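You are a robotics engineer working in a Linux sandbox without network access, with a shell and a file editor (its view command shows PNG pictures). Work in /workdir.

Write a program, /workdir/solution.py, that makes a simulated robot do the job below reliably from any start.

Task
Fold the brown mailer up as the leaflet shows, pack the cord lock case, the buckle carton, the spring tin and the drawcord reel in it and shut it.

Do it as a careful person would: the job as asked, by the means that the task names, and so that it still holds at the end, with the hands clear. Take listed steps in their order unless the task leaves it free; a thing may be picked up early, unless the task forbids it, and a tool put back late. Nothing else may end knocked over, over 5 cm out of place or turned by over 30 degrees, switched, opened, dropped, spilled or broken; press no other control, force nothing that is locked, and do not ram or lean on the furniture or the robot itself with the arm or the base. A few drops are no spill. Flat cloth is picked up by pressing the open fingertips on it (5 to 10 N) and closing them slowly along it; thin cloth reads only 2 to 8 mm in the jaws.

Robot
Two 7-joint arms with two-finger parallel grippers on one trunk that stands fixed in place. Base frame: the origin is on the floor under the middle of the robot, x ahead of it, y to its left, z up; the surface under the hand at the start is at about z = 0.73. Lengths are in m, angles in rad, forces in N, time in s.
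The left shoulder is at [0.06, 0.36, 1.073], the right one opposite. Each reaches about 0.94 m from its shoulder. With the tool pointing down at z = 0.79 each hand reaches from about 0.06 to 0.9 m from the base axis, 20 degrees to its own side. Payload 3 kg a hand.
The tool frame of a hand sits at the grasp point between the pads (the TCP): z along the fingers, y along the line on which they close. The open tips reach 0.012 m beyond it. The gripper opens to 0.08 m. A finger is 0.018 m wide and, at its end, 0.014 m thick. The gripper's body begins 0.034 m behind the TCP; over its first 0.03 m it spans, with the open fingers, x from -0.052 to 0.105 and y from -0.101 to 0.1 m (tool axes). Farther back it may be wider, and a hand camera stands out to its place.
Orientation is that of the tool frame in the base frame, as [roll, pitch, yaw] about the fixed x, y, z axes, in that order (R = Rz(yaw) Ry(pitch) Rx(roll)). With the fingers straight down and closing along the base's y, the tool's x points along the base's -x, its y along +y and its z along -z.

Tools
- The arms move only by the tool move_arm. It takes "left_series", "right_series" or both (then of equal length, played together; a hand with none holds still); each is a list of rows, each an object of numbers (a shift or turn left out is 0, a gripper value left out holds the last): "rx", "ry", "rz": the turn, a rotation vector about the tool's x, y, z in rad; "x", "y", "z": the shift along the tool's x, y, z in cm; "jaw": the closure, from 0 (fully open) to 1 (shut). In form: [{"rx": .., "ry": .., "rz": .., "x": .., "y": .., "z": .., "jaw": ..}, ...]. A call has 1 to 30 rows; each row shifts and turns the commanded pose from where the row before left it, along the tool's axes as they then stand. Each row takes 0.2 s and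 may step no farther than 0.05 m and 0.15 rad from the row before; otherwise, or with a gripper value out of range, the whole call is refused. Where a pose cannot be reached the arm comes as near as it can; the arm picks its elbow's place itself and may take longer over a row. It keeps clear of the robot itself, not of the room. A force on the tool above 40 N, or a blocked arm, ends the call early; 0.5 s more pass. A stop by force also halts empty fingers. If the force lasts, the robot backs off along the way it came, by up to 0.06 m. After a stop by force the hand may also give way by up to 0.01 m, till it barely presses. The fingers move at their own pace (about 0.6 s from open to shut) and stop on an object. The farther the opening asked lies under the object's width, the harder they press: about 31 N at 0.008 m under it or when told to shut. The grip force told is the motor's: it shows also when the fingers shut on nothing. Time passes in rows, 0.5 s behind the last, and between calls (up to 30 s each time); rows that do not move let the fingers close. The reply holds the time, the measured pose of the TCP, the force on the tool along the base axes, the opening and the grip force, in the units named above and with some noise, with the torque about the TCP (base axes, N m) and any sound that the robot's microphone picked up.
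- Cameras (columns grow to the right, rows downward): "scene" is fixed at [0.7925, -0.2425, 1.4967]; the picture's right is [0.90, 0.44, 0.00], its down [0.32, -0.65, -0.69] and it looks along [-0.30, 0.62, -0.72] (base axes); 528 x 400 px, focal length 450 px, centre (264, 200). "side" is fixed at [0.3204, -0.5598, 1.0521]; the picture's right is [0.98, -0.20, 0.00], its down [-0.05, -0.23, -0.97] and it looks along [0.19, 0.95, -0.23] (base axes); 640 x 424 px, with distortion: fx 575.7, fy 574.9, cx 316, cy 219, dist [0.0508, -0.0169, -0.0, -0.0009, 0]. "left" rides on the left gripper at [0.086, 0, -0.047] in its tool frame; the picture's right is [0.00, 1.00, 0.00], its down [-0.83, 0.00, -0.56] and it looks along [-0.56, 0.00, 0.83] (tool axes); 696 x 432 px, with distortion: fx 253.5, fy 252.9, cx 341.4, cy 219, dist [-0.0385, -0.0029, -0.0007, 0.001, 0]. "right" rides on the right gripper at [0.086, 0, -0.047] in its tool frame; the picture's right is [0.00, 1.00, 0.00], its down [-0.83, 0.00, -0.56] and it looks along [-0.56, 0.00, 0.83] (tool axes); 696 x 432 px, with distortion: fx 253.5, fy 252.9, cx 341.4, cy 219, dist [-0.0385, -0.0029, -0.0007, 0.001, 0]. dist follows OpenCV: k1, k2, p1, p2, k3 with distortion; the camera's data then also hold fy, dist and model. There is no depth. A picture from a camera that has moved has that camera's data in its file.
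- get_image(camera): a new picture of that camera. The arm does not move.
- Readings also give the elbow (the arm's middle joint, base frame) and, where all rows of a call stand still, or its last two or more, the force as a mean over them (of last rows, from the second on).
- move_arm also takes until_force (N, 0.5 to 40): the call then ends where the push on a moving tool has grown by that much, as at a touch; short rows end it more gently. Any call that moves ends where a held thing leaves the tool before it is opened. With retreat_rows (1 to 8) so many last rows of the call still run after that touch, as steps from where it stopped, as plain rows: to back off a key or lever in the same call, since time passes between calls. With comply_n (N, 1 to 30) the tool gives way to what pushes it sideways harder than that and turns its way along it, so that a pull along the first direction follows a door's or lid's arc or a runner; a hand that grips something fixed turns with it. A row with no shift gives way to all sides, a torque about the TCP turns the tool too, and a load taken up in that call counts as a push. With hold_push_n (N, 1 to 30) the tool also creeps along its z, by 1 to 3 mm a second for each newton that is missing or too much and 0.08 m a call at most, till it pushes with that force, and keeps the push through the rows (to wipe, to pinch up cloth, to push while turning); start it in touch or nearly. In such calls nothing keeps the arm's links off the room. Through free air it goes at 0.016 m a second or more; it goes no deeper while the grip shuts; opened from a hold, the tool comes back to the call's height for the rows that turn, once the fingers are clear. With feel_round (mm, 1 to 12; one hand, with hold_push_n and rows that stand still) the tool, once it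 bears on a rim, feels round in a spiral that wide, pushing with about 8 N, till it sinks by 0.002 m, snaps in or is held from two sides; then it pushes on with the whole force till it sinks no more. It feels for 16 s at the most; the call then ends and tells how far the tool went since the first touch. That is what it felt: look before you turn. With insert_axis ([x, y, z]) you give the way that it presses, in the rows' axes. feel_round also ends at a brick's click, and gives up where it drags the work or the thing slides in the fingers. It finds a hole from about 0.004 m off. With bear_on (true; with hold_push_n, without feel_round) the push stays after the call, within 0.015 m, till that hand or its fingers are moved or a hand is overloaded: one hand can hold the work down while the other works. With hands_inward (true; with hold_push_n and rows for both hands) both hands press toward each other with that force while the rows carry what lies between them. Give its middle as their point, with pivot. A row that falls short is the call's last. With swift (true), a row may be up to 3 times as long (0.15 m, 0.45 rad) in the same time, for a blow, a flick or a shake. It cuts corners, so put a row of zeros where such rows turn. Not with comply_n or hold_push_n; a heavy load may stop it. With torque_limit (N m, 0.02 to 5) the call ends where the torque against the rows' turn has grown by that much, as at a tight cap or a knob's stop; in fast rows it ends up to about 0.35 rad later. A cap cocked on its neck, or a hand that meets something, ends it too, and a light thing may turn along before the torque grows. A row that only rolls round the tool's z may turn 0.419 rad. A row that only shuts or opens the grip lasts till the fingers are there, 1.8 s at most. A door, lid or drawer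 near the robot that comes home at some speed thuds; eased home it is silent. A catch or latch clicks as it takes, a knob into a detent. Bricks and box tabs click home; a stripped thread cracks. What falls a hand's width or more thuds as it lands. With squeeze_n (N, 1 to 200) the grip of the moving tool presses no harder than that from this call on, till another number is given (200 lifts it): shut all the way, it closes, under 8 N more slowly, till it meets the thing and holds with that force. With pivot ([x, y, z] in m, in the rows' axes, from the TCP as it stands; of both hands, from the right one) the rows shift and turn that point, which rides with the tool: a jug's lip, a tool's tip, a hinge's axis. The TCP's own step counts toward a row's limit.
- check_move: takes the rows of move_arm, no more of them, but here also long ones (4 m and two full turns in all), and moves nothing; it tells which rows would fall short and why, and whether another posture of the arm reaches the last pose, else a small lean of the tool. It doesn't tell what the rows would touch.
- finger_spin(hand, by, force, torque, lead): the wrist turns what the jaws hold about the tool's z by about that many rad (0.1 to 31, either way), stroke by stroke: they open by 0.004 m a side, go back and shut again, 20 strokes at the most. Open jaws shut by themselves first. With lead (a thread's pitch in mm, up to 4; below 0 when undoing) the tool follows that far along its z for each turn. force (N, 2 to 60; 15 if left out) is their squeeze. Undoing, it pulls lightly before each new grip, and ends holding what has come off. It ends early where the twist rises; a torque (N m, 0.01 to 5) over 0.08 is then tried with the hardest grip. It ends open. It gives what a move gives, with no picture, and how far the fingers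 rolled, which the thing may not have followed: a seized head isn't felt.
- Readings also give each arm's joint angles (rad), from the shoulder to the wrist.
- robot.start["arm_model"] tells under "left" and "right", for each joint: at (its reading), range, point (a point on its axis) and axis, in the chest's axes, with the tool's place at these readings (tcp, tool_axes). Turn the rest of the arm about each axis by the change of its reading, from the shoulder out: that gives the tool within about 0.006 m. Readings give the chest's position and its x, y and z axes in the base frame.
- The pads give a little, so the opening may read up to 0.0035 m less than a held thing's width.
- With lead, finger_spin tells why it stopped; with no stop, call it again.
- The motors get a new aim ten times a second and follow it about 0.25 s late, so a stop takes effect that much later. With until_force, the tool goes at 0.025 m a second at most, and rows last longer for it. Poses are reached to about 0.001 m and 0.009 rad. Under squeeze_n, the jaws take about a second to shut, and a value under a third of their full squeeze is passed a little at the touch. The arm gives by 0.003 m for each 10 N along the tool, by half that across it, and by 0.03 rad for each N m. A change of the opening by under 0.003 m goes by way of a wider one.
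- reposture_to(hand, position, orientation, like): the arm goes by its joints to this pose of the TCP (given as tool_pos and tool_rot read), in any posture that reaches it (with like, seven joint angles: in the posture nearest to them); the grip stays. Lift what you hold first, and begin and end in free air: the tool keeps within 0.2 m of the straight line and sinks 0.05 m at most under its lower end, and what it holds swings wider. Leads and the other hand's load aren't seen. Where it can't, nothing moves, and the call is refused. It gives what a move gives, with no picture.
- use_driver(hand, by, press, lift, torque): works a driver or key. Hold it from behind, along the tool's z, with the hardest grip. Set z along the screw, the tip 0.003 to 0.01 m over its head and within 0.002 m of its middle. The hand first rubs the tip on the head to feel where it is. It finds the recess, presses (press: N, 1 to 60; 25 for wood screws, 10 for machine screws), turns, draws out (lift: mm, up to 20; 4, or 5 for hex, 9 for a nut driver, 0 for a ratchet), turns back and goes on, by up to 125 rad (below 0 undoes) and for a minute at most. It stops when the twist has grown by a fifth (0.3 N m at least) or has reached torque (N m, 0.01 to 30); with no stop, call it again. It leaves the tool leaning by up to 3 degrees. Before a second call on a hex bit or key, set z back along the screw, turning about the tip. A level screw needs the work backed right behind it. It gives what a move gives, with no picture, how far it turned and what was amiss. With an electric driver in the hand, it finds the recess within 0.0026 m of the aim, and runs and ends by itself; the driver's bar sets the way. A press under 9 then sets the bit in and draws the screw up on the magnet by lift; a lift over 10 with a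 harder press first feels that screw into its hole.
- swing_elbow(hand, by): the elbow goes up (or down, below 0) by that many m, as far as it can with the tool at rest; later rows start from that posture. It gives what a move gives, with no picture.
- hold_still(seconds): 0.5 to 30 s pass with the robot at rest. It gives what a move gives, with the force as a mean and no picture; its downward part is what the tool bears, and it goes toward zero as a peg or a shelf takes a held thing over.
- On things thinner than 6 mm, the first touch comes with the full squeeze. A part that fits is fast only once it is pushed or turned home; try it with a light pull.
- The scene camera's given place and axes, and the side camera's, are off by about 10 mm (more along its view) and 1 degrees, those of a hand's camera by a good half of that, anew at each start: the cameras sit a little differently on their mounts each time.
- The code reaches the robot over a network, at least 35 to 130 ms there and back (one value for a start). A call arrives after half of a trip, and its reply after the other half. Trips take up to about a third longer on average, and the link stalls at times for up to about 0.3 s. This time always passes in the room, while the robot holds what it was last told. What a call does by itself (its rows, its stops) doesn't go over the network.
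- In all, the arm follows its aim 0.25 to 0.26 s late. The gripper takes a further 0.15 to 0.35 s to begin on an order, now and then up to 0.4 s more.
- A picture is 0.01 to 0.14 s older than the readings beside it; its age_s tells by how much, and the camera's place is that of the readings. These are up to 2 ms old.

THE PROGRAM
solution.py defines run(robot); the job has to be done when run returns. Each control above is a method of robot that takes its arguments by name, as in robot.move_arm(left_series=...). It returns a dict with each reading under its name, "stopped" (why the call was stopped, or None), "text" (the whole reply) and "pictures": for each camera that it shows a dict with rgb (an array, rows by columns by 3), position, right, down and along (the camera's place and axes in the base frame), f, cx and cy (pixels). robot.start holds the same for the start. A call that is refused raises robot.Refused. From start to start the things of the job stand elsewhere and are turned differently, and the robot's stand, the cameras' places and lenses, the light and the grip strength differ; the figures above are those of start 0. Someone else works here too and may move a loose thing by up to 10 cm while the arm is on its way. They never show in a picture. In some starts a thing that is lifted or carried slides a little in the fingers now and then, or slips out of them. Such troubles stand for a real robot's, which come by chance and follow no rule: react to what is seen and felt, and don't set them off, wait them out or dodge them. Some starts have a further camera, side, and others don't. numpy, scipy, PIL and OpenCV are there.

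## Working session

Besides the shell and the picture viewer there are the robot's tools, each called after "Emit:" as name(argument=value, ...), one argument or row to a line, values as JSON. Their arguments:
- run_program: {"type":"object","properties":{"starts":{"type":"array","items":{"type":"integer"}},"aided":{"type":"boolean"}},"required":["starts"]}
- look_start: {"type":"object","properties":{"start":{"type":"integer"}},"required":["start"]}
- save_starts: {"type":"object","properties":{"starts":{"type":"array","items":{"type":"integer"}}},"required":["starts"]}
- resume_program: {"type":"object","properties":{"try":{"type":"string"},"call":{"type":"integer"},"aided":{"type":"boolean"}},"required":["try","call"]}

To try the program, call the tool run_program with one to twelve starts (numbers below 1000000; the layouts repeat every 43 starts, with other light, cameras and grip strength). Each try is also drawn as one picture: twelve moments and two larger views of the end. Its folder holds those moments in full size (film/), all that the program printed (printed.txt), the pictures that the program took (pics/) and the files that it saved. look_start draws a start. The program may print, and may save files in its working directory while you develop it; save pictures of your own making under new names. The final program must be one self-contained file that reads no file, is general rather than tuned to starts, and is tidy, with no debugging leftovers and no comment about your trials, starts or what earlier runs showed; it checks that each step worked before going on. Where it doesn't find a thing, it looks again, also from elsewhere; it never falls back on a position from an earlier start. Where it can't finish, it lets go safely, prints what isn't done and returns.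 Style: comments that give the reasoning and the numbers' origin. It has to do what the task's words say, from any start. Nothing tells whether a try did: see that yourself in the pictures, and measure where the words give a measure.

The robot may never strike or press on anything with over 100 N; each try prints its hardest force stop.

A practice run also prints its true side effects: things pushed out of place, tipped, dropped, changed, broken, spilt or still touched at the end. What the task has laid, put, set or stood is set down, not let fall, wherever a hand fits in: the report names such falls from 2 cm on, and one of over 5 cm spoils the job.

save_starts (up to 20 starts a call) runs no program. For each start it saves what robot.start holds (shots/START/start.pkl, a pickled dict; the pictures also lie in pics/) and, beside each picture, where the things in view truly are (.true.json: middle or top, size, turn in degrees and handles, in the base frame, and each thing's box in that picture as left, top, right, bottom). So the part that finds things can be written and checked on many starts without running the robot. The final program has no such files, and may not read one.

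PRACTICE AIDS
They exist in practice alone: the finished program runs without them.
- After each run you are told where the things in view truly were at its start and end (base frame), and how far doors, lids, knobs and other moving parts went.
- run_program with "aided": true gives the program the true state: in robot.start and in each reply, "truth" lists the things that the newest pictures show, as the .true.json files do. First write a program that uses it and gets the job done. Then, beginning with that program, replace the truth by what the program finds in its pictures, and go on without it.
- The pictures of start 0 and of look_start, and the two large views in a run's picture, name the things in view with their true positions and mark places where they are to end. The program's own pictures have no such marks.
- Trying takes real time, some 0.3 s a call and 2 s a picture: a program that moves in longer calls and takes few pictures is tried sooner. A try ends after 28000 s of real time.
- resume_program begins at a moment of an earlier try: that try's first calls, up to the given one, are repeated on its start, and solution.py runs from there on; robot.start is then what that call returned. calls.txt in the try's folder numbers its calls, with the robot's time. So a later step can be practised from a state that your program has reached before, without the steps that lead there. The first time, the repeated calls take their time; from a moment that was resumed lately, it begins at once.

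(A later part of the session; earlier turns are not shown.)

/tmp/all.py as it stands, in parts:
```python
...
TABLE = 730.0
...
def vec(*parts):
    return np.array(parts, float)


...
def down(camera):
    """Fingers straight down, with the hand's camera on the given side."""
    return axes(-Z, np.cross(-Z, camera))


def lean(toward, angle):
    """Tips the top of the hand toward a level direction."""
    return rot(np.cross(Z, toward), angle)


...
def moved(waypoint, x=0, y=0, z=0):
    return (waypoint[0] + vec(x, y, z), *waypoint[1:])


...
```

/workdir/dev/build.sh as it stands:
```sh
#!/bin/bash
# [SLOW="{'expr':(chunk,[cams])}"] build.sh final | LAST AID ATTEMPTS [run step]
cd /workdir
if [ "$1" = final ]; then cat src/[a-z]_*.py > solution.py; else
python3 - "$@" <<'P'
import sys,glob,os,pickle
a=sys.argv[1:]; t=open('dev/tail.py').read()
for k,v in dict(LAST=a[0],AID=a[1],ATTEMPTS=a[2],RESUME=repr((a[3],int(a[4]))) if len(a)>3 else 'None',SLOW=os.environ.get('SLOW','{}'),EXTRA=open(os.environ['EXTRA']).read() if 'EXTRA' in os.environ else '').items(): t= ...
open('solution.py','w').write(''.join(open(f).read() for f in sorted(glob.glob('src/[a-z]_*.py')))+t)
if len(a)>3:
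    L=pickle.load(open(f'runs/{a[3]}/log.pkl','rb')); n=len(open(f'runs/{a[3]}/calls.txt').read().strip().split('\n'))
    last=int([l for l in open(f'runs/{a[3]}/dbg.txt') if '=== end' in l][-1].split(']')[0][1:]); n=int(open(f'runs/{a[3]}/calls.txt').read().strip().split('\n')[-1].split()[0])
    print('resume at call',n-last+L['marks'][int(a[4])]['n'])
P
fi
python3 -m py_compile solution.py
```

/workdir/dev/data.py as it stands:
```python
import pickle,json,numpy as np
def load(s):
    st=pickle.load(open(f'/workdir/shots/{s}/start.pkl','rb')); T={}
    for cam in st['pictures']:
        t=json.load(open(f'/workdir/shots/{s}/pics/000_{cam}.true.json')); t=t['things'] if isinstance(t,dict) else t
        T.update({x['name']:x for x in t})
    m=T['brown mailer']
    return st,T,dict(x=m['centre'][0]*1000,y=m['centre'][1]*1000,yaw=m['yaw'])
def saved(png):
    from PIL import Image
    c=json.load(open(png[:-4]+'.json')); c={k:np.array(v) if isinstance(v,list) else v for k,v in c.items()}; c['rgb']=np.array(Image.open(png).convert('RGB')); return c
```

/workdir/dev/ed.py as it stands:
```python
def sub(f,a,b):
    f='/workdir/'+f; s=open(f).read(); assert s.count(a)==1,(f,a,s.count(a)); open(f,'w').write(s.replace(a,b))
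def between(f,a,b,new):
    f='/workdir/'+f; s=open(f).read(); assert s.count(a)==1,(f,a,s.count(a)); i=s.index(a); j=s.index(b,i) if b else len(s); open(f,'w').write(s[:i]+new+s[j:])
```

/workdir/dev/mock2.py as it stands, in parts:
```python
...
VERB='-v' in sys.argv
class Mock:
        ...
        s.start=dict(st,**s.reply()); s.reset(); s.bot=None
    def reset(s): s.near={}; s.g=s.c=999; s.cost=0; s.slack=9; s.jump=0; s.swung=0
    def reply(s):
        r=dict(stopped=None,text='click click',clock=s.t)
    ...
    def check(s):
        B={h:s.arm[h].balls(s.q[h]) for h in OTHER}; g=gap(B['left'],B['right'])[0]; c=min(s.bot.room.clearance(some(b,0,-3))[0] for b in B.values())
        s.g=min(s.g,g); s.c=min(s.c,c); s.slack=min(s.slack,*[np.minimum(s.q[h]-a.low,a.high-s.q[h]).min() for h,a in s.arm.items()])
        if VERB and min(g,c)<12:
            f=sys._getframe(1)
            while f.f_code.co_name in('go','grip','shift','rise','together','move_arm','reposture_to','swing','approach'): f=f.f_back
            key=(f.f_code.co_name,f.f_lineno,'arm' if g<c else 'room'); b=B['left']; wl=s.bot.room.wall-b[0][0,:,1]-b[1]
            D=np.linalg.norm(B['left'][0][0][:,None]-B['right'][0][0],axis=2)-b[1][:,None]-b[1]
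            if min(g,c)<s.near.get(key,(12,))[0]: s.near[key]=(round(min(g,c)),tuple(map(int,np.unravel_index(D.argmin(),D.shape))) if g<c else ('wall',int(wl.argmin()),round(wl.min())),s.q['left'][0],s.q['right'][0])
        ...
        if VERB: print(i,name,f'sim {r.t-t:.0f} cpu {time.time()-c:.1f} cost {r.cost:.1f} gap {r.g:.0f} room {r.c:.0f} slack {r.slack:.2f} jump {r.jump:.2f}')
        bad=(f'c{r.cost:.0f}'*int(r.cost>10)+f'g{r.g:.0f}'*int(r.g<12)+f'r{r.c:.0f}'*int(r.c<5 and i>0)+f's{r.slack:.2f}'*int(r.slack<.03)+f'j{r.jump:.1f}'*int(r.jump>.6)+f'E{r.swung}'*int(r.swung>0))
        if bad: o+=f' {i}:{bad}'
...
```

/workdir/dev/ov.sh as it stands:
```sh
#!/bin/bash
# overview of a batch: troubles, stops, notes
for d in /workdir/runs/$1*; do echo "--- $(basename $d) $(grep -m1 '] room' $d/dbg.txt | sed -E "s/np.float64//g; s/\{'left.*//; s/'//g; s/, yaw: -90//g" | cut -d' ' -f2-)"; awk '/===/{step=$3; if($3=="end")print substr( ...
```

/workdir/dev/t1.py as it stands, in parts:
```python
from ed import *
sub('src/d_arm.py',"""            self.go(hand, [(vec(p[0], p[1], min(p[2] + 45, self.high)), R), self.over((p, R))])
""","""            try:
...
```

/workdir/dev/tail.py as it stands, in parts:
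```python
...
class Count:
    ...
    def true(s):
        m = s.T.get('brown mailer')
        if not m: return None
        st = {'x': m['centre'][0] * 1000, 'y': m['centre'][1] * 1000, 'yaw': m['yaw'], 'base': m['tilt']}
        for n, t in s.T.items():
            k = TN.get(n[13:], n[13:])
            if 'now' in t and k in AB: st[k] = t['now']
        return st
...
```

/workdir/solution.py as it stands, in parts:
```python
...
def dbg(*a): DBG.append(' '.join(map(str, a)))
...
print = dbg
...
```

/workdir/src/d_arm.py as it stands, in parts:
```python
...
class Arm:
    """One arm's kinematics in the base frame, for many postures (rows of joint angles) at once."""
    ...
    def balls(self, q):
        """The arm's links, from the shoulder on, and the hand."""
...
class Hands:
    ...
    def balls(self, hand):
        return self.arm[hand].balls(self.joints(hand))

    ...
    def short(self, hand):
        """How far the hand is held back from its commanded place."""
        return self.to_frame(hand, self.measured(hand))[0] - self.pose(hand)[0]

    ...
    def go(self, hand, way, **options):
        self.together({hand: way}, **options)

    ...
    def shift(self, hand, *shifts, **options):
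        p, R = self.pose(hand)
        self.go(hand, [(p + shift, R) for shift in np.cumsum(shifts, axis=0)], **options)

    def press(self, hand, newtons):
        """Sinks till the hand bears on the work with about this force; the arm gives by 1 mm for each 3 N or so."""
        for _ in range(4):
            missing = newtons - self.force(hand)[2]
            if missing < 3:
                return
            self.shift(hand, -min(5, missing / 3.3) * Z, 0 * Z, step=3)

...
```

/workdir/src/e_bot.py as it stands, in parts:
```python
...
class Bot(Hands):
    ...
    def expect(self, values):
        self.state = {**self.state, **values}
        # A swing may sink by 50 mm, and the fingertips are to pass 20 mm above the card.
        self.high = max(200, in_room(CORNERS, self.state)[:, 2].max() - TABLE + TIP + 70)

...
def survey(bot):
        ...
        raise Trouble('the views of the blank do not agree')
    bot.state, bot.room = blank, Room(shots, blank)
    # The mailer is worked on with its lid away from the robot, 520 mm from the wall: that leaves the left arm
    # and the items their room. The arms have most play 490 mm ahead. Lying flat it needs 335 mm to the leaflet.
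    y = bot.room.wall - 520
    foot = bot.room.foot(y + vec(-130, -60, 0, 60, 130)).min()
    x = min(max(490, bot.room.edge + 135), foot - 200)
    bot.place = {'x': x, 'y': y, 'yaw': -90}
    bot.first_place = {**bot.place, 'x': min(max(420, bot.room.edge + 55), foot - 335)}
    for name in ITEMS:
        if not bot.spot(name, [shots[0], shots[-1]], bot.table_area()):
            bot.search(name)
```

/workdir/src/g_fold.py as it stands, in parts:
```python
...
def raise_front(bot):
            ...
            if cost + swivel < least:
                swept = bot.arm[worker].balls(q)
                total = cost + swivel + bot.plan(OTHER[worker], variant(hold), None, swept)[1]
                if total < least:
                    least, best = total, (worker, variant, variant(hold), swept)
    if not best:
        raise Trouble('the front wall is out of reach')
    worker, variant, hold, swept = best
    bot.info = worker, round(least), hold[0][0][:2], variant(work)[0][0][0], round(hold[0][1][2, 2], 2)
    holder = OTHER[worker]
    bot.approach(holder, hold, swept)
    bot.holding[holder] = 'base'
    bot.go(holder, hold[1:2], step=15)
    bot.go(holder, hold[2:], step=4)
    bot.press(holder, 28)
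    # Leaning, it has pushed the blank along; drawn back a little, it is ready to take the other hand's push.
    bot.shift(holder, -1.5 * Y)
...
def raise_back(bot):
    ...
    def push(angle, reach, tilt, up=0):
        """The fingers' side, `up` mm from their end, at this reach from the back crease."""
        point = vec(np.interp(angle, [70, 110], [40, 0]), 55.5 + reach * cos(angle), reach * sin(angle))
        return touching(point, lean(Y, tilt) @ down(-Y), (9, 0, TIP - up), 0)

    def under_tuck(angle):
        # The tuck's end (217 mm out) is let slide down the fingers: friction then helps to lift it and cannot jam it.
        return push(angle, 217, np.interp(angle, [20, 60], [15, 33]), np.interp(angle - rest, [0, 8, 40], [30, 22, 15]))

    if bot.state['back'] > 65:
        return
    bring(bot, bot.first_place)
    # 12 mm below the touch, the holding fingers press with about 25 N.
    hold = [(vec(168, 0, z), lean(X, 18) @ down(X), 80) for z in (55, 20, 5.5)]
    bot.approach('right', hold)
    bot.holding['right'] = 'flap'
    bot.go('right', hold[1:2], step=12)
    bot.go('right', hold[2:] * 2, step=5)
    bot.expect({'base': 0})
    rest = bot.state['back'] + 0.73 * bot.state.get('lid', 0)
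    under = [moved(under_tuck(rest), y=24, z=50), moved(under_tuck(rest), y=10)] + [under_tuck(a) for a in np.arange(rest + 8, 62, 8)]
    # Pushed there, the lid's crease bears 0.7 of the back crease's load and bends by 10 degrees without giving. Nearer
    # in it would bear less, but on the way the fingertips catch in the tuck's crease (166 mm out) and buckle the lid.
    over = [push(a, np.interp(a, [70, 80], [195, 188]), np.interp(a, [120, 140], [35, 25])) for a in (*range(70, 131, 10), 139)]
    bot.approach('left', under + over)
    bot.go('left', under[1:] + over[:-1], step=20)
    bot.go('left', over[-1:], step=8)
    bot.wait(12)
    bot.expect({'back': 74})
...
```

```bash
cd /workdir; dev/ov.sh 059; cat > dev/s.sh <<'E'
#!/bin/bash
# s.sh run step [grep] : compact log of one step
sed -n "/=== $2 /,/=== [0-9e]/p" /workdir/runs/$1/dbg.txt | sed -E 's/ q \[.*//; s/ [A-Za-z]+=-?[0-9]+\?//g; s/ +/ /g; s/\[ /[/g; s/ \(the readings are from.*//' | grep -E "${3:-.}" | cut -c1-170
E
chmod +x dev/s.sh; dev/s.sh 059_start18 4 | head -30; dev/s.sh 059_start20 4 'raise_back|rais|LOOK|pic' | head -44
```

```text
--- 059_start10 room 254.0 550.0 734.0 {x: (399.0), y: 30.0} {x: 490, y: 30.0} 
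[106] === end t=197 real 312 L=4 B=77? F=69? M(1,-2,2) y0 t0
--- 059_start18 room 256.0 550.0 740.0 {x: (399.0), y: 30.0} {x: 490, y: 30.0} 
  4: [85] STOP stopped in row 4 (right hand): the force on the tool passed its limit at 40 N 
  4: [86] STOP stopped in row 4 (right hand): the force on the tool passed its limit at 47 N 
  4: [87] STOP stopped in row 4 (right hand): the force on the tool passed its limit at 48 N 
  4: raising the back wall: stopped in row 4 (right hand): the force on the tool passed its limit at 48 N 
  4: [99] STOP stopped in row 4 (right hand): the force on the tool passed its limit at 41 N 
  4: [100] STOP stopped in row 4 (right hand): the force on the tool passed its limit at 43 N 
  4: [101] STOP stopped in row 4 (right hand): the force on the tool passed its limit at 52 N 
  4: raising the back wall: stopped in row 4 (right hand): the force on the tool passed its limit at 52 N 
  4: Not done: raising the back wall
[103] === end t=202 real 292 L=4? B=15 F=67 M(1,3,2) y-0 t0
--- 059_start20 room 204.0 650.0 750.0 {x: (403.0), y: 130.0} {x: 490, y: 130.0} 
  4: [100] NOTE ['left hand out of reach, approached as far as the arm can: row 2 (row 2: the arm would meet the other arm; short by 0.012 m and 
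  4: raising the back wall: the left hand fell short
  4: [101] NOTE ['left hand out of reach, approached as far as the arm can: row 1 (row 1: the arm would meet the other arm; short by 0.005 m and 
  4: [134] NOTE ['left hand out of reach, approached as far as the arm can: row 2 (row 2: the arm would meet the other arm; short by 0.012 m and 
  4: raising the back wall: the left hand fell short
  4: Not done: raising the back wall
[137] === end t=272 real 386 B=50 L=4 F=69 M(-0,-0,2) y-0 t0
--- 059_start3 room 306.0 702.0 802.0 {x: 420, y: 182.0} {x: 490, y: 182.0} 
  2: raising the front wall: the right hand fell short
  2: [46] STOP stopped in row 3 (right hand): the force on the tool passed its limit at 40 N 
  4: [135] NOTE ['left hand out of reach, approached as far as the arm can: row 4 (row 4: the arm would meet the other arm; short by 0.014 m and 
  4: [137] NOTE ['left hand out of reach, approached as far as the arm can: row 1 (row 1: the arm would meet the other arm; short by 0.016 m and 
  4: raising the back wall: the left hand fell short
[169] === end t=329 real 465 B=77 F=68? M(-0,-1,1) y-0 t0
[80] === 4 raising the back wall t=170 real 249
[81] swing r cost 5.4 [0.7 -0.2 -0.1 2.7 -0. 0.6 -0.9] 
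[82] LOOK r 1.00 err(-0.8,-1.3) 0.4 
[83] approach:956 r [168 0 55] e [0.2 1. 1. ] F [0.4 -0.3 -0.6] w 80.0 | B=16 F=67 M(1,1,17) y-0 t16
[84] raise_back:1503 r [168 0 20] e [0.3 0.5 0.9] F [-0.2 0.7 5.2] w 80.0 | B=16 F=67 M(1,-1,3) y-0 t2
[85] STOP stopped in row 4 (right hand): the force on the tool passed its limit at 40 N
[86] STOP stopped in row 4 (right hand): the force on the tool passed its limit at 47 N
[87] STOP stopped in row 4 (right hand): the force on the tool passed its limit at 48 N
[87] after_stop:735 r [170 0 17] e [0. 0. 0.] F [0.3 -1. 6.2] w 80.0 | B=16 F=67 M(2,1,2) y-0 t0
[87] after_stop:735 r [170 0 17] e [0. 0. 0.] F [0.3 -1. 6.2] w 80.0 | B=16 F=67 M(2,1,2) y-0 t0
[87] raise_back:1504 r [170 0 17] e [0. 0. 0.] F [0.3 -1. 6.2] w 80.0 | B=16 F=67 M(2,1,2) y-0 t0
raising the back wall: stopped in row 4 (right hand): the force on the tool passed its limit at 48 N
[88] release:972 l [-220 124 251] e [-0.7 -0.8 -0.9] F [0.2 -0.6 -0.6] w 79.6 | B=16 F=67 M(2,-12,2) y-1 t0
[89] release:972 r [186 0 90] e [-0.5 1.6 -1.9] F [0.2 -0.4 -0.9] w 80.0 | B=16 F=67 M(2,1,2) y-0 t1
[90] let_go:981 r [186 0 200] e [0.1 1.6 -1.5] F [-0.7 -0. -0.1] w 80.0 | F=67 M(2,1,2) y-0 t1
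[91] swing l cost 0.3 [0.4 -0.3 -0.1 2.5 -0. 1. -1.3] 
[92] swing r cost 0.2 [0.5 -0.2 -0.1 2.4 -0. 1. -1.1] 
[94] LOOK lr 0.97 err(-0.0,0.2) 0.5 F69(+1) R0(-1) B14(-1) L5(-3)
[95] swing r cost 5.2 [0.7 -0.2 -0.1 2.7 -0. 0.6 -1. ] 
[96] LOOK r 0.96 err(-0.6,0.5) 0.4 
[97] approach:956 r [168 0 55] e [-0.4 -0.4 0.3] F [0.9 -0.4 0.7] w 80.0 | B=16 F=67 M(1,-0,2) y-0 t1
[98] raise_back:1503 r [168 0 20] e [0.9 -0.4 0.7] F [-0.5 -0.2 5.7] w 80.0 | B=16 F=67 M(1,-0,2) y-0 t1
[99] STOP stopped in row 4 (right hand): the force on the tool passed its limit at 41 N
[100] STOP stopped in row 4 (right hand): the force on the tool passed its limit at 43 N
[101] STOP stopped in row 4 (right hand): the force on the tool passed its limit at 52 N
[101] after_stop:735 r [170 -1 17] e [0. 0. 0.] F [-0.3 2.3 5.8] w 80.0 | B=15 F=67 M(3,3,2) y-0 t0
[101] after_stop:735 r [170 -1 17] e [0. 0. 0.] F [-0.3 2.3 5.8] w 80.0 | B=15 F=67 M(3,3,2) y-0 t0
[101] raise_back:1504 r [170 -1 17] e [0. 0. 0.] F [-0.3 2.3 5.8] w 80.0 | B=15 F=67 M(3,3,2) y-0 t0
raising the back wall: stopped in row 4 (right hand): the force on the tool passed its limit at 52 N
[102] release:972 r [185 -1 90] e [1.9 0.1 -2. ] F [0.1 0.5 -0.5] w 80.0 | B=15 F=67 M(2,3,2) y-0 t0
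[80] === 4 raising the back wall t=179 real 254
[82] LOOK r 1.00 err(0.0,-1.2) 0.4 
[84] raise_back:1503 r [168 0 20] e [-0.9 -0.8 0.9] F [1.1 -0.8 0.2] w 80.0 | B=16 F=70 M(-0,-1,3) y-0 t2
[85] raise_back:1504 r [168 0 6] e [-1. -0.7 11.5] F [2.5 -5.7 28.6] w 80.0 | B=16 F=70 M(-0,-2,2) y-0 t0
[88] LOOK l 0.99 err(0.8,-0.4) 0.6 L2(-3)
[90] raise_back:1512 l [40 256 83] e [-1.4 2.1 4.1] F [-0.8 7.3 3.5] w 0.1 | L=6 M(-2,-1,1) y-1 t0
[91] pic L=6 M(-2,-1,1) y-1 t0
[92] raise_back:1512 l [40 222 136] e [0.4 1.3 1.3] F [-0.8 3.1 2.3] w 0.1 | L=10 M(-2,-1,3) y0 t1
[93] pic L=10 M(-2,-1,3) y0 t1
[94] raise_back:1512 l [40 177 177] e [0.4 -0.5 0.4] F [-0.4 0.8 0.1] w 0.1 | L=13 T=3 M(-2,-1,2) y0 t0
[95] pic L=13 T=3 M(-2,-1,2) y0 t0
[96] raise_back:1512 l [30 103 190] e [-0.5 -0.2 -0.2] F [-0.1 0.1 -0.5] w 0.1 | L=13 T=3 M(-2,-1,2) y0 t0
[97] pic L=13 T=3 M(-2,-1,2) y0 t0
[98] raise_back:1512 l [10 37 190] e [1.7 -0.7 -1.3] F [0.5 1.2 0.5] w 0.1 | L=12 M(-2,-1,2) y0 t0
[99] pic L=12 M(-2,-1,2) y0 t0
[100] raise_back:1512 l [4 16 184] e [0. 0. 0.] F [0.6 0.4 1.3] w 0.1 | L=11 M(-2,-1,2) y0 t0
raising the back wall: the left hand fell short
[108] LOOK lr 0.84 err(0.9,-2.2) 0.1 F74(+4) R-1(-1) B44(-4) L8(+4)
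[111] LOOK r 0.96 err(-2.3,0.1) -0.3 
[119] LOOK r 0.98 err(-1.2,1.1) -0.1 F70(+1) B49(+4) L-1(-4)
[121] LOOK r 0.96 err(0.8,1.1) 0.1 
[123] raise_back:1503 r [168 0 20] e [-0.7 -1.2 -0.6] F [0.6 1.2 1.1] w 79.8 | B=45 L=4 F=69 M(-1,-1,1) y-0 t0
[124] raise_back:1504 r [168 0 6] e [-0.6 -1.3 11.4] F [3.4 -5.7 29.6] w 79.8 | B=45 L=4 F=69 M(-1,-1,2) y-0 t0
[126] LOOK l 1.00 err(1.2,0.4) 0.2 
[128] raise_back:1512 l [40 180 166] e [1.3 -0.6 -0.3] F [0.3 0.3 0.3] w 0.0 | L=4 M(-1,-0,2) y-0 t0
[129] pic L=4 M(-1,-0,2) y-0 t0
[130] raise_back:1512 l [30 103 190] e [-0.1 -1.2 -0.2] F [-0.6 0.8 -0.5] w 0.0 | L=6 M(-1,-0,2) y-0 t0
[131] pic L=6 M(-1,-0,2) y-0 t0
[132] raise_back:1512 l [10 37 190] e [-1.2 -1.4 0. ] F [0.8 0.6 0.9] w 0.0 | L=9 M(-1,-0,2) y-0 t0
[133] pic L=9 M(-1,-0,2) y-0 t0
[134] raise_back:1512 l [3 16 185] e [0. 0. 0.] F [-0.1 0.5 0.2] w 0.0 | L=9 M(-1,-0,2) y-0 t0
raising the back wall: the left hand fell short
Not done: raising the back wall
```

```bash
cd /workdir; sed -n '/^class Room/,$p' src/c_find.py; cat > dev/pair.py <<'E'
"""pair.py run call : closest balls between the arms at the last logged joints before that call"""
import sys,glob,re,pickle
exec(''.join(open(f).read() for f in sorted(glob.glob('/workdir/src/[a-z]_*.py'))))
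np.set_printoptions(precision=0,suppress=True)
L=pickle.load(open(f'/workdir/runs/{sys.argv[1]}/log.pkl','rb')); m=L['model']; q={}
for l in open(f'/workdir/runs/{sys.argv[1]}/dbg.txt'):
    p=re.match(r'\[(\d+)\]\s+\S+ ([lr]) \[.* q \[(.*)\]',l)
    if p and int(p[1])<=int(sys.argv[2]): q[{'l':'left','r':'right'}[p[2]]]=np.array([p[3].split()],float)
B={h:Arm(m['arm_model'][h],m['chest position'],m['chest axes']).balls(q[h]) for h in q}
D=np.linalg.norm(B['left'][0][0][:,None]-B['right'][0][0],axis=2)-B['left'][1][:,None]-B['right'][1]
print({h:q[h][0].round(2).tolist() for h in q})
for k in np.argsort(D,axis=None)[:4]:
    i,j=np.unravel_index(k,D.shape); print(round(D[i,j]),'left',i,B['left'][0][0][i],'right',j,B['right'][0][0][j])
E
python3 dev/pair.py 059_start20 100; python3 dev/pair.py 059_start3 135; dev/s.sh 059_start20 4 swing | head -3;  dev/s.sh 059_start3 2 | head -24; cat /tmp/all2.txt | cut -c1-140
```

```text
class Room:
    """What bounds the free table: its front edge, the wall on the left and the leaflet at the back."""

    XS, YS = np.arange(150, 1050, 2.0), np.arange(-450, 850, 2.0)

    def __init__(self, shots, blank):
        xs, ys = self.XS, self.YS
        # The floor is darker than the table, and the wall throws a dark seam some 22 mm before its face.
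        ahead = np.hstack([s[:, np.abs(ys - blank['y']) < 350] for s in self.slopes(shots, 0)])
        self.edge = self.line(ahead, xs, 150, blank['x'])
        across = np.vstack([-s[np.abs(xs - self.edge - 200) < 180] for s in self.slopes(shots, 1)])
        self.wall = self.line(across.T, ys, blank['y'] + 250, 850) + 22
        self.feet = self.leaflet_foot(shots, blank)
        # The leaflet is 265 mm high and leans back by 0.6 of its height.
        self.leaflet = np.array([(x + 0.6 * z + 15, y, TABLE + z) for x, y in zip(self.feet[::20], ys[::20])
                                 if x < xs[-1] for z in range(25, 266, 40)]).reshape(-1, 3)

    def slopes(self, shots, axis):
        """Each shot's change of brightness along the axis; NaN where there is card or no view."""
        for shot in shots:
            light, seen = shot.from_above(shot.light, self.XS, self.YS)
            bare = seen & (shot.from_above(shot.brown, self.XS, self.YS)[0] < 0.5)
            bare = cv2.erode(np.uint8(bare), np.ones((9, 9))) > 0
            yield np.where(bare, np.gradient(blur(light, 1.5), axis=axis), np.nan)

    @staticmethod
    def line(values, places, low, high):
        """The place between low and high where the values are high all along; rows are places."""
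        counted = np.isfinite(values).sum(1) > 40
        typical = np.zeros(len(places))
        typical[counted] = np.nanmedian(values[counted], axis=1)
        return float(places[np.argmax(typical * (places > low) * (places < high))])

    def leaflet_foot(self, shots, blank):
        """For each y, where the leaflet stands: 30 mm before the nearest of its brown drawings."""
        xs, ys = self.XS, self.YS
        drawn = np.zeros((len(xs), len(ys)), bool)
        for shot in shots:
            brown, seen = shot.from_above(shot.brown * (shot.rosy > 0.05), xs, ys)
            patches = np.uint8(seen & (brown > 0.7) & ~shot.on_mailer(blank, xs, ys, 0, 15))
            drawn |= cv2.morphologyEx(patches, cv2.MORPH_OPEN, np.ones((13, 13))) > 0
        drawn &= (xs[:, None] > self.edge + 370) & (ys > self.wall - 720) & (ys < self.wall - 30)
        nearest = np.float32(np.where(drawn.any(0), xs[drawn.argmax(0)] - 30, xs[-1]))
        # The sheet goes on between the drawings and 50 mm beyond them; to the right stands another like it.
        feet = cv2.erode(nearest[None], np.ones((1, 51)))[0]
        right = ys < self.wall - 560
        feet[right] = np.minimum(feet[right], feet[~right][:75].min())
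        return feet

    def foot(self, y):
        return np.interp(y, self.YS, self.feet)

    def on_table(self, x, y, margin):
        return (x > self.edge + margin) & (x < self.foot(y) - margin) & (y < self.wall - margin)

    def clearance(self, balls):
        """The least distance to the wall or the leaflet, for each set of balls."""
        centres, radii = balls
        least = (self.wall - centres[:, :, 1] - radii).min(1)
        return np.minimum(least, gap(balls, (self.leaflet, vec(15)))) if len(self.leaflet) else least
{'left': [0.47, 0.21, -0.01, 2.21, 0.28, 1.28, 0.33], 'right': [0.78, 0.52, 0.06, 2.36, 1.4, 0.19, -2.13]}
35 left 16 [459.  48. 958.] right 12 [361. -12. 971.]
41 left 17 [473.  49. 977.] right 12 [361. -12. 971.]
51 left 36 [434.  81. 923.] right 12 [361. -12. 971.]
58 left 18 [458.  86. 958.] right 12 [361. -12. 971.]
{'left': [0.42, 0.13, -0.04, 2.36, 0.23, 1.24, 0.23], 'right': [1.22, 0.6, -0.31, 2.25, 1.46, 0.35, -1.98]}
29 left 16 [432. 105. 946.] right 12 [351.  36. 970.]
32 left 17 [446. 105. 966.] right 12 [351.  36. 970.]
54 left 36 [409. 138. 912.] right 12 [351.  36. 970.]
56 left 18 [433. 143. 946.] right 12 [351.  36. 970.]
[81] swing r cost 2.6 [1.5 0. -0.8 2.5 0. 0.7 -0.8] DIFFERS [1.2 0. -0.4 2.5 -0. 0.7 -0.8]
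[86] swing:838 l [-193 124 200] e [-0.7 -0.3 -0.3] F [0.1 -0.5 0.3] w 70.5 | B=16 F=70 M(-0,-1,2) y-0 t0
[87] swing l cost 67.6 [0.5 0.6 -0.2 1.6 0.1 1. 0.3] 
[25] === 2 raising the front wall t=56 real 85
[26] swing r cost 1.2 [0.5 0.9 0.6 1.3 -0.5 1.2 0.5] 
[27] LOOK r 0.90 err(-0.6,-1.2) -0.3 
[28] approach:956 r [35 40 50] e [1.5 0.1 1.7] F [-0.5 0.3 0.2] w 79.8 | M(1,1,1) y0 t0
[29] raise_front:1342 r [35 40 23] e [0.4 -0.7 1. ] F [-0.3 -0.3 -0.1] w 79.8 | M(1,1,1) y0 t0
[30] raise_front:1343 r [35 40 14] e [1.4 -0.3 3.8] F [-0.4 2.1 7.7] w 79.8 | M(0,0,1) y0 t0
[31] press:753 r [35 40 9] e [1.5 -0.8 8.7] F [-1.3 5. 15.1] w 79.8 | M(1,-0,1) y0 t0
[32] press:753 r [35 40 5] e [1.5 -0.8 12.5] F [-0.3 6. 21.3] w 79.8 | M(1,-0,1) y0 t0
[33] press:753 r [37 39 18] e [0. 0. 0.] F [-2.1 7.2 25.3] w 79.8 | M(1,-0,1) y0 t0
raising the front wall: the right hand fell short
[34] release:972 r [36 66 72] e [0. 0. 0.] F [-0.5 0.1 0. ] w 79.8 | M(1,1,2) y0 t0
[35] swing l cost 0.7 [0. -0.3 -0.1 2.5 -0. 1. -1.6] 
[36] swing:838 r [-30 10 200] e [1. 1.5 -0.3] F [0.1 -0.8 -0.2] w 79.8 | M(-40,83,2) y-143 t0
[37] swing r cost 0.3 [0.7 0. 0. 2.1 -0. 1. -0.9] 
[39] LOOK lr 1.00 err(-0.3,-0.8) -0.3 
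[40] swing r cost 1.7 [1.4 0.9 -0.9 1.3 0.7 1.2 -0.2] 
[41] LOOK r 0.91 err(-0.6,-1.2) -0.2 
[42] approach:956 r [-35 40 50] e [-1.5 0.5 3. ] F [0.4 -0. 0.2] w 79.8 | M(1,1,2) y0 t0
[43] raise_front:1342 r [-35 40 23] e [-1.9 0.6 2.5] F [0.4 0.1 0.2] w 79.8 | M(1,1,2) y0 t0
[44] raise_front:1343 r [-35 40 14] e [-1.8 -0.1 4. ] F [-0.3 -0. 6.1] w 79.8 | M(0,0,1) y0 t0
[45] press:753 r [-35 40 9] e [-1.7 -0.1 8.8] F [-0.8 3.6 14. ] w 79.8 | M(0,0,1) y0 t0
[46] STOP stopped in row 3 (right hand): the force on the tool passed its limit at 40 N
[47] after_stop:735 r [-35 40 5] e [-0.9 -0.8 12.7] F [-4.3 7. 26. ] w 79.8 | M(1,-0,1) y-1 t0
[47] press:753 r [-35 40 5] e [-0.9 -0.8 12.7] F [-4.3 7. 26. ] w 79.8 | M(1,-0,1) y-1 t0
0 X420/490 Y124 sim 160 cpu 16 [] ('right', 9, array([-35.,  40.]), np.float64(-35.0), np.float64(-0.79))  3:c11 4:c74g-18
1 X420/490 Y84 sim 165 cpu 16 [c] ('right', 5, array([-35.,  40.]), np.float64(-35.0), np.float64(-0.79))  4:c85g-23
2 X425/505 Y36 sim 172 cpu 27 [s] ('right', 8, array([-40.,  72.]), np.float64(35.0), np.float64(-0.79))  0:c16 3:c13 4:c88g-27
3 X420/490 Y188 sim 204 cpu 37 [c] ('left', 2, array([35., 40.]), np.float64(35.0), np.float64(-0.91))  3:c14 4:c42g-6
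4 X420/490 Y34 sim 169 cpu 35 [b] ('left', 10, array([-35.,  40.]), np.float64(-35.0), np.float64(-0.91))  3:c13 4:c87g-27
5 X379/490 Y134 sim 191 cpu 63 [sd] ('left', 6, array([35., 40.]), np.float64(35.0), np.float64(-0.79))  1:c11 3:c16 4:c80g-20
6 X407/490 Y136 sim 187 cpu 46 [b] ('left', 3, array([-35.,  40.]), np.float64(-35.0), np.float64(-0.91))  3:c13 4:c72g-17
7 X397/490 Y124 sim 192 cpu 27 [cb] ('right', 8, array([-5., 72.]), np.float64(35.0), np.float64(-0.79))  1:c13 3:c14 4:c79g-20
8 X420/490 Y78 sim 163 cpu 27 [] ('right', 33, array([-75.,  72.]), np.float64(-35.0), np.float64(-0.91))  2:c34g-7 4:c85g-24
9 X420/490 Y82 sim 157 cpu 25 [] ('right', 7, array([35., 40.]), np.float64(35.0), np.float64(-0.91))  4:c85g-23
10 X389/490 Y32 sim 150 cpu 14 [] ('right', 5, array([-35.,  40.]), np.float64(-35.0), np.float64(-0.79))  3:c14 4:c85g-29
11 X420/490 Y26 sim 190 cpu 28 [d] ('left', 1, array([-35.,  40.]), np.float64(-35.0), np.float64(-0.91))  3:c14 4:c87g-28
12 X395/490 Y142 sim 162 cpu 24 [] ('right', 5, array([35., 40.]), np.float64(35.0), np.float64(-0.79))  3:c15 4:c74g-18
13 X420/490 Y24 sim 156 cpu 24 [] ('right', 9, array([-35.,  40.]), np.float64(-35.0), np.float64(-0.91))  3:c14 4:c87g-28
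14 X417/490 Y30 sim 173 cpu 16 [b] ('right', 3, array([-35.,  40.]), np.float64(-35.0), np.float64(-0.79))  0:c12 3:c14 4:c87g-28
15 X449/529 Y78 sim 186 cpu 40 [bd] ('right', 6, array([35., 40.]), np.float64(35.0), np.float64(-0.91))  4:c80g-21
16 X403/490 Y30 sim 154 cpu 23 [] ('left', 4, array([-35.,  40.]), np.float64(-35.0), np.float64(-0.91))  3:c14
17 X420/490 Y28 sim 172 cpu 17 [b] ('right', 7, array([-35.,  40.]), np.float64(-35.0), np.float64(-0.79))  3:c14 4:c87g-28
18 X401/490 Y24 sim 178 cpu 20 [s] ('right', 2, array([-35.,  40.]), np.float64(-35.0), np.float64(-0.79))  1:c11r1 3:c14
19 X420/490 Y132 sim 166 cpu 15 [c] ('left', 7, array([-35.,  40.]), np.float64(-35.0), np.float64(-0.91))  3:c11 4:c71g-17
20 X403/490 Y128 sim 178 cpu 22 [s] ('right', 10, array([35., 40.]), np.float64(35.0), np.float64(-0.79))  1:c27s0.01j0.7 2:c13 3:c14 4:c77g
21 X420/490 Y82 sim 154 cpu 14 [] ('left', 9, array([-35.,  40.]), np.float64(-35.0), np.float64(-0.91))  4:c85g-23
22 X420/490 Y40 sim 159 cpu 16 [] ('right', 4, array([-35.,  40.]), np.float64(-35.0), np.float64(-0.79))  3:c13 4:c88g-27
23 X463/543 Y82 sim 127 cpu 14 [] ('right', 3, array([-35.,  40.]), np.float64(-35.0), np.float64(-0.79))  !!4 the left arm cannot reach
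24 X377/490 Y34 sim 177 cpu 16 [c] ('right', 4, array([-35.,  40.]), np.float64(-35.0), np.float64(-0.79))  0:c15s0.00 3:c19 4:c84g-30
25 X420/490 Y132 sim 151 cpu 21 [] ('left', 7, array([-35.,  40.]), np.float64(-35.0), np.float64(-0.91))  3:c12 4:c71g-17
26 X420/490 Y30 sim 157 cpu 12 [] ('right', 5, array([-35.,  40.]), np.float64(-35.0), np.float64(-0.79))  3:c14 4:c88g-28
27 X353/488 Y84 sim 192 cpu 25 [bd] ('right', 12, array([-40.,  72.]), np.float64(35.0), np.float64(-0.79))  1:c11 3:c19
28 X420/490 Y36 sim 157 cpu 16 [] ('right', 3, array([-35.,  40.]), np.float64(-35.0), np.float64(-0.79))  3:c13 4:c88g-27
29 X420/490 Y26 sim 170 cpu 22 [d] ('left', 8, array([-35.,  40.]), np.float64(-35.0), np.float64(-0.91))  0:c12 3:c14 4:c87g-28
30 X349/484 Y82 sim 157 cpu 26 [] ('right', 9, array([-35.,  40.]), np.float64(-35.0), np.float64(-0.79))  3:c19
31 X420/490 Y86 sim 179 cpu 22 [s] ('right', 5, array([35., 40.]), np.float64(35.0), np.float64(-0.79))  4:c84g-23
32 X420/490 Y32 sim 156 cpu 17 [] ('right', 7, array([-35.,  40.]), np.float64(-35.0), np.float64(-0.79))  0:c11 3:c13 4:c87g-27
33 X420/490 Y128 sim 171 cpu 23 [s] ('right', 5, array([35., 40.]), np.float64(35.0), np.float64(-0.79))  3:c11 4:c73g-18
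34 X449/529 Y84 sim 172 cpu 15 [b] ('right', 2, array([-35.,  40.]), np.float64(-35.0), np.float64(-0.91))  4:c78g-20
35 X420/490 Y40 sim 184 cpu 24 [cb] ('left', 9, array([-35.,  40.]), np.float64(-35.0), np.float64(-0.91))  0:c16 3:c13 4:c88g-27
36 X420/493 Y20 sim 152 cpu 13 [] ('left', 1, array([-35.,  40.]), np.float64(-35.0), np.float64(-0.91))  0:c10 3:c14 4:c87g-28
37 X420/491 Y132 sim 157 cpu 15 [] ('right', 5, array([-35.,  40.]), np.float64(-35.0), np.float64(-0.79))  3:c12 4:c71g-17
38 X420/490 Y82 sim 190 cpu 20 [d] ('left', 2, array([-35.,  40.]), np.float64(-35.0), np.float64(-0.91))  4:c85g-23
39 X403/490 Y124 sim 167 cpu 20 [b] ('right', 8, array([35., 40.]), np.float64(35.0), np.float64(-0.91))  3:c14 4:c78g-20
40 X420/490 Y28 sim 158 cpu 21 [] ('left', 6, array([-35.,  40.]), np.float64(-35.0), np.float64(-0.91))  0:c11 3:c14 4:c87g-28
41 X389/490 Y84 sim 176 cpu 24 [] ('left', 4, array([-35.,  40.]), np.float64(-35.0), np.float64(-0.91))  3:c16 4:c88g-26
42 X413/490 Y32 sim 184 cpu 21 [sd] ('left', 11, array([-35.,  40.]), np.float64(-35.0), np.float64(-0.91))  0:c16 3:c14
```

```bash
cd /workdir; python3 - <<'P'
import json,glob,collections
seen=collections.defaultdict(list)
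for f in glob.glob('shots/*/pics/*scene*.true.json'):
    t=json.load(open(f)); t=t['things'] if isinstance(t,dict) else t
    for x in t:
        if not x['name'].startswith('brown') and x['name'] not in('cord lock case','buckle carton','spring tin','drawcord reel'): seen[x['name']].append(x)
for k,v in seen.items(): print(k,len(v),{a:b for a,b in v[0].items() if a!='box'})
P
cd dev; LAST=4 python3 mock2.py -v 23 2>&1 | tail -8 | cut -c1-260
```

```text
liner ring 10 {'name': 'liner ring', 'centre': [0.475, -0.115, 0.75], 'size': [0.1, 0.1, 0.04], 'yaw': -90.0, 'tilt': 0, 'foot_top_z': [0.73, 0.77]}
mailer leaflet 3 {'name': 'mailer leaflet', 'centre': [0.854, 0.11, 0.863], 'size': [0.42, 0.193, 0.265], 'yaw': -90.0, 'tilt': 0, 'foot_top_z': [0.73, 0.995]}
0 finding the things sim 18 cpu 4.3 cost 6.4 gap 87 room 24 slack 0.16 jump 0.00
1 making room sim 0 cpu 0.1 cost 0.0 gap 999 room 999 slack 9.00 jump 0.00
2 raising the front wall sim 47 cpu 4.6 cost 3.4 gap 24 room 76 slack 0.63 jump 0.17
3 bending the back crease sim 54 cpu 3.5 cost 5.7 gap 43 room 40 slack 0.29 jump 0.26
      swing raise_back left 180 n21 slack 0.36@ 2 3 q6 0.65 jump 0.50 own 179@16 room 111@2 gap -22@ 17 17 12 [ 0.5  0.8 -0.2  1.2  0.1  1.1  0.4] [ 0.5  0.6 -0.1  1.5  0.3  1.6  0.4]
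{'spring tin': {'x': 616.0, 'y': 314.0, 'yaw': 0}, 'cord lock case': {'x': 788.0, 'y': 446.0, 'yaw': 107.0}, 'buckle carton': {'x': 537.0, 'y': 467.0, 'yaw': -138.0}, 'drawcord reel': {'x': 692.0, 'y': 425.0, 'yaw': 0}} 602.0 408.0
[('<module>', 80), ('raise_back', 1511), ('approach', 951), ('swing', 63), ('swing', 842)] {'left': array([[ 0.2,  0.2, -0. ,  2.3,  0. ,  0.7, -1.4]]), 'right': array([[ 0.8,  0.6, -0.1,  2.3,  1.4,  0.3, -2.2]])}
23 X463/543 Y82 sim 127 cpu 13 [] ('right', 3, array([-35.,  40.]), np.float64(-35.0), np.float64(-0.79))  !!4 the left arm cannot reach
```

View /workdir/runs/059_start18/film/11.png

```text
The path /workdir/runs/059_start18/film/11.png does not exist. Please provide a valid path.
```

```bash
cd /workdir/dev; python3 - <<'P'
from ed import *
sub('src/d_arm.py','''            if missing < 3:
                return
            self.shift(hand, -min(5, missing / 3.3) * Z, 0 * Z, step=3)''','''            depth = min(5, missing / 3.3, 12 - self.short(hand)[2])
            if depth < 1:
                return
            self.shift(hand, -depth * Z, 0 * Z, step=2)''')
sub('src/e_bot.py','bot.room.edge + 55','bot.room.edge + 35')
sub('src/g_fold.py','np.interp(angle, [70, 110], [40, 0])','np.interp(angle, [70, 110], [40, -45])')
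sub('src/g_fold.py','''    # 12 mm below the touch, the holding fingers press with about 25 N.
    hold = [(vec(168, 0, z), lean(X, 18) @ down(X), 80) for z in (55, 20, 5.5)]''','''    # The holding hand stands clear of the wing's sweep, and upright, so that its camera passes over low things.
    hold = [(vec(188, 0, z), down(X), 80) for z in (55, 19, 12)]''')
sub('src/g_fold.py','''    bot.go('right', hold[2:] * 2, step=5)
    bot.expect({'base': 0})''','''    bot.go('right', hold[2:], step=4)
    bot.press('right', 22)
    bot.expect({'base': 0})''')
sub('src/g_fold.py','moved(under_tuck(rest), y=24, z=50)','moved(under_tuck(rest), y=20, z=40)')
sub('src/g_fold.py',"variant(work)[0][0][0], round(hold[0][1][2, 2], 2)","round(variant(work)[0][0][0])")
sub('dev/mock2.py',"s.swung=0\n","s.swung=0; s.ring=(999,)\n")
sub('dev/mock2.py',"        if VERB and min(g,c)<12:","""        b=B['right']; d=b[0][0]-vec(s.bot.room.edge+175,s.bot.room.wall-815,TABLE+40); d=np.hypot(np.maximum(0,np.hypot(d[:,0],d[:,1])-50),np.maximum(0,d[:,2]))-b[1]; d[-2:]=999
        if d.min()<s.ring[0]:
            f=sys._getframe(1)
            while f.f_code.co_name in('go','grip','shift','rise','together','move_arm','reposture_to','swing','approach'): f=f.f_back
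            s.ring=(round(d.min()),int(d.argmin())-16,f.f_code.co_name)
        if VERB and min(g,c)<12:""")
sub('dev/mock2.py',"+f'E{r.swung}'*int(r.swung>0))","+f'E{r.swung}'*int(r.swung>0)+f'RING{r.ring}'*int(r.ring[0]<8))")
P
python3 mock2.py 23 8 > /tmp/a.txt & python3 mock2.py 18 20 > /tmp/b.txt; wait; cat /tmp/a.txt /tmp/b.txt
```

```text
23 X443/543 Y82 sim 604 cpu 37 [] ('right', 3, array([-35.,  40.]), -35)  6:RING(-3, 10, 'fold_back_ear') 7:c15RING(6, 10, 'fold_right_flap')
8 X420/490 Y78 sim 611 cpu 39 [] ('right', 33, array([-75.,  72.]), -35)  2:c34g-7 6:RING(-1, 10, 'fold_back_ear') 7:c39s0.00RING(-2, 10, 'fold_right_flap') 13:RING(5, 15, 'turn_tuck') 14:RING(5, 15, 'bend_wing') 15:RING(5, 15, 'hold_ledge')
18 X401/490 Y24 sim 625 cpu 39 [s] ('right', 2, array([-35.,  40.]), -35)  1:c11r1 3:c14 5:c11 6:RING(4, 10, 'raise_flap') 7:c24RING(-2, 10, 'fold_right_flap') 12:c10 13:RING(7, 16, 'hold_ledge') 14:RING(7, 16, 'bend_wing') 15:RING(7, 16, 'hold_ledge')
20 X403/490 Y128 sim 624 cpu 37 [s] ('right', 10, array([35., 40.]), 35)  1:c27s0.01j0.7 2:c13 3:c14 5:c14s0.01j0.6 6:RING(4, 10, 'raise_flap') 7:c58s0.00RING(-2, 10, 'fold_right_flap') 13:RING(7, 16, 'hold_ledge') 14:RING(7, 16, 'bend_wing') 15:RING(7, 16, 'hold_ledge')
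```

```bash
cd /workdir/dev; LAST=7 python3 mock2.py -v 20 2>&1 | grep -A3 -E "swing" | cut -c1-250 | tail -14; cd ..; dev/build.sh 99 0 4
```

```text
      swing pick left 27 n18 slack 0.01@ 1 3 q6 0.16 jump 0.72 own 7@0 room 129@15 gap 246@ 13 8 12 [-0.7 -0.9  1.   3.   0.9  1.  -0.9] [-2.2 -0.5  2.4  2.6  0.9  0.4 -1.6]
1 making room sim 15 cpu 1.3 cost 26.9 gap 225 room 100 slack 0.01 jump 0.68
      swing raise_front left 9 n11 slack 0.66@ 0 3 q6 0.86 jump 0.30 own 135@5 room 68@0 gap 128@ 10 30 28 [-1.   0.6  1.5  2.4 -0.8  0.9 -2.6] [-0.3  1.   0.8  1.8 -0.7  1.4 -2.7]
      swing raise_front right 13 n19 slack 0.90@ 5 5 q6 0.32 jump 0.26 own 68@16 room 314@16 gap 11@ 16 34 3 [ 0.6  0.5  0.6  1.9 -0.3  0.9 -1.2] [ 1.   0.8  0.1  1.8 -0.9  0.7 -0.9]
2 raising the front wall sim 50 cpu 8.2 cost 13.2 gap 19 room 68 slack 0.23 jump 0.18
      swing tip_up_base right 14 n15 slack 0.63@ 1 3 q6 0.59 jump 0.47 own 134@9 room 226@11 gap 10@ 10 33 11 [-0.4  0.5  1.4  2.4 -0.6  0.8 -0.1] [-0.1  0.7  0.9  2.1 -0.5  0.9 -0.4]
3 bending the back crease sim 54 cpu 4.3 cost 13.7 gap 38 room 58 slack 0.58 jump 0.24
4 raising the back wall sim 41 cpu 1.0 cost 2.0 gap 53 room 55 slack 0.35 jump 0.24
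      swing hold_lid right 14 n16 slack 0.01@ 0 6 q6 0.82 jump 0.31 own 84@0 room 142@9 gap 266@ 15 7 8 [ 1.9  0.3 -1.3  2.   0.4  1.   2.1] [ 1.2  0.6 -0.8  1.9  1.5  1.1  1.2]
5 folding in the left ears sim 73 cpu 3.8 cost 14.4 gap 53 room 53 slack 0.01 jump 0.61
6 folding in the right ears sim 70 cpu 3.3 cost 4.9 gap 53 room 127 slack 0.19 jump 0.36
      swing fold_right_flap right 58 n47 slack 0.00@ 29 6 q6 0.01 jump 0.58 own -26@29 room 199@6 gap 48@ 36 30 37 [-1.4  0.4  2.   2.3 -0.4  1.  -0.7] [0.4 0.4 0.3 2.3 0.5 0.2 0.9]
7 rolling in the right wall sim 55 cpu 2.0 cost 58.2 gap 14 room 58 slack 0.00 jump 0.50
20 X403/490 Y128 sim 376 cpu 29 [s] ('right', 10, array([35., 40.]), 35)  1:c27s0.01j0.7 2:c13 3:c14 5:c14s0.01j0.6 6:RING(4, 10, 'raise_flap') 7:c58s0.00RING(-2, 10, 'fold_right_flap')
```

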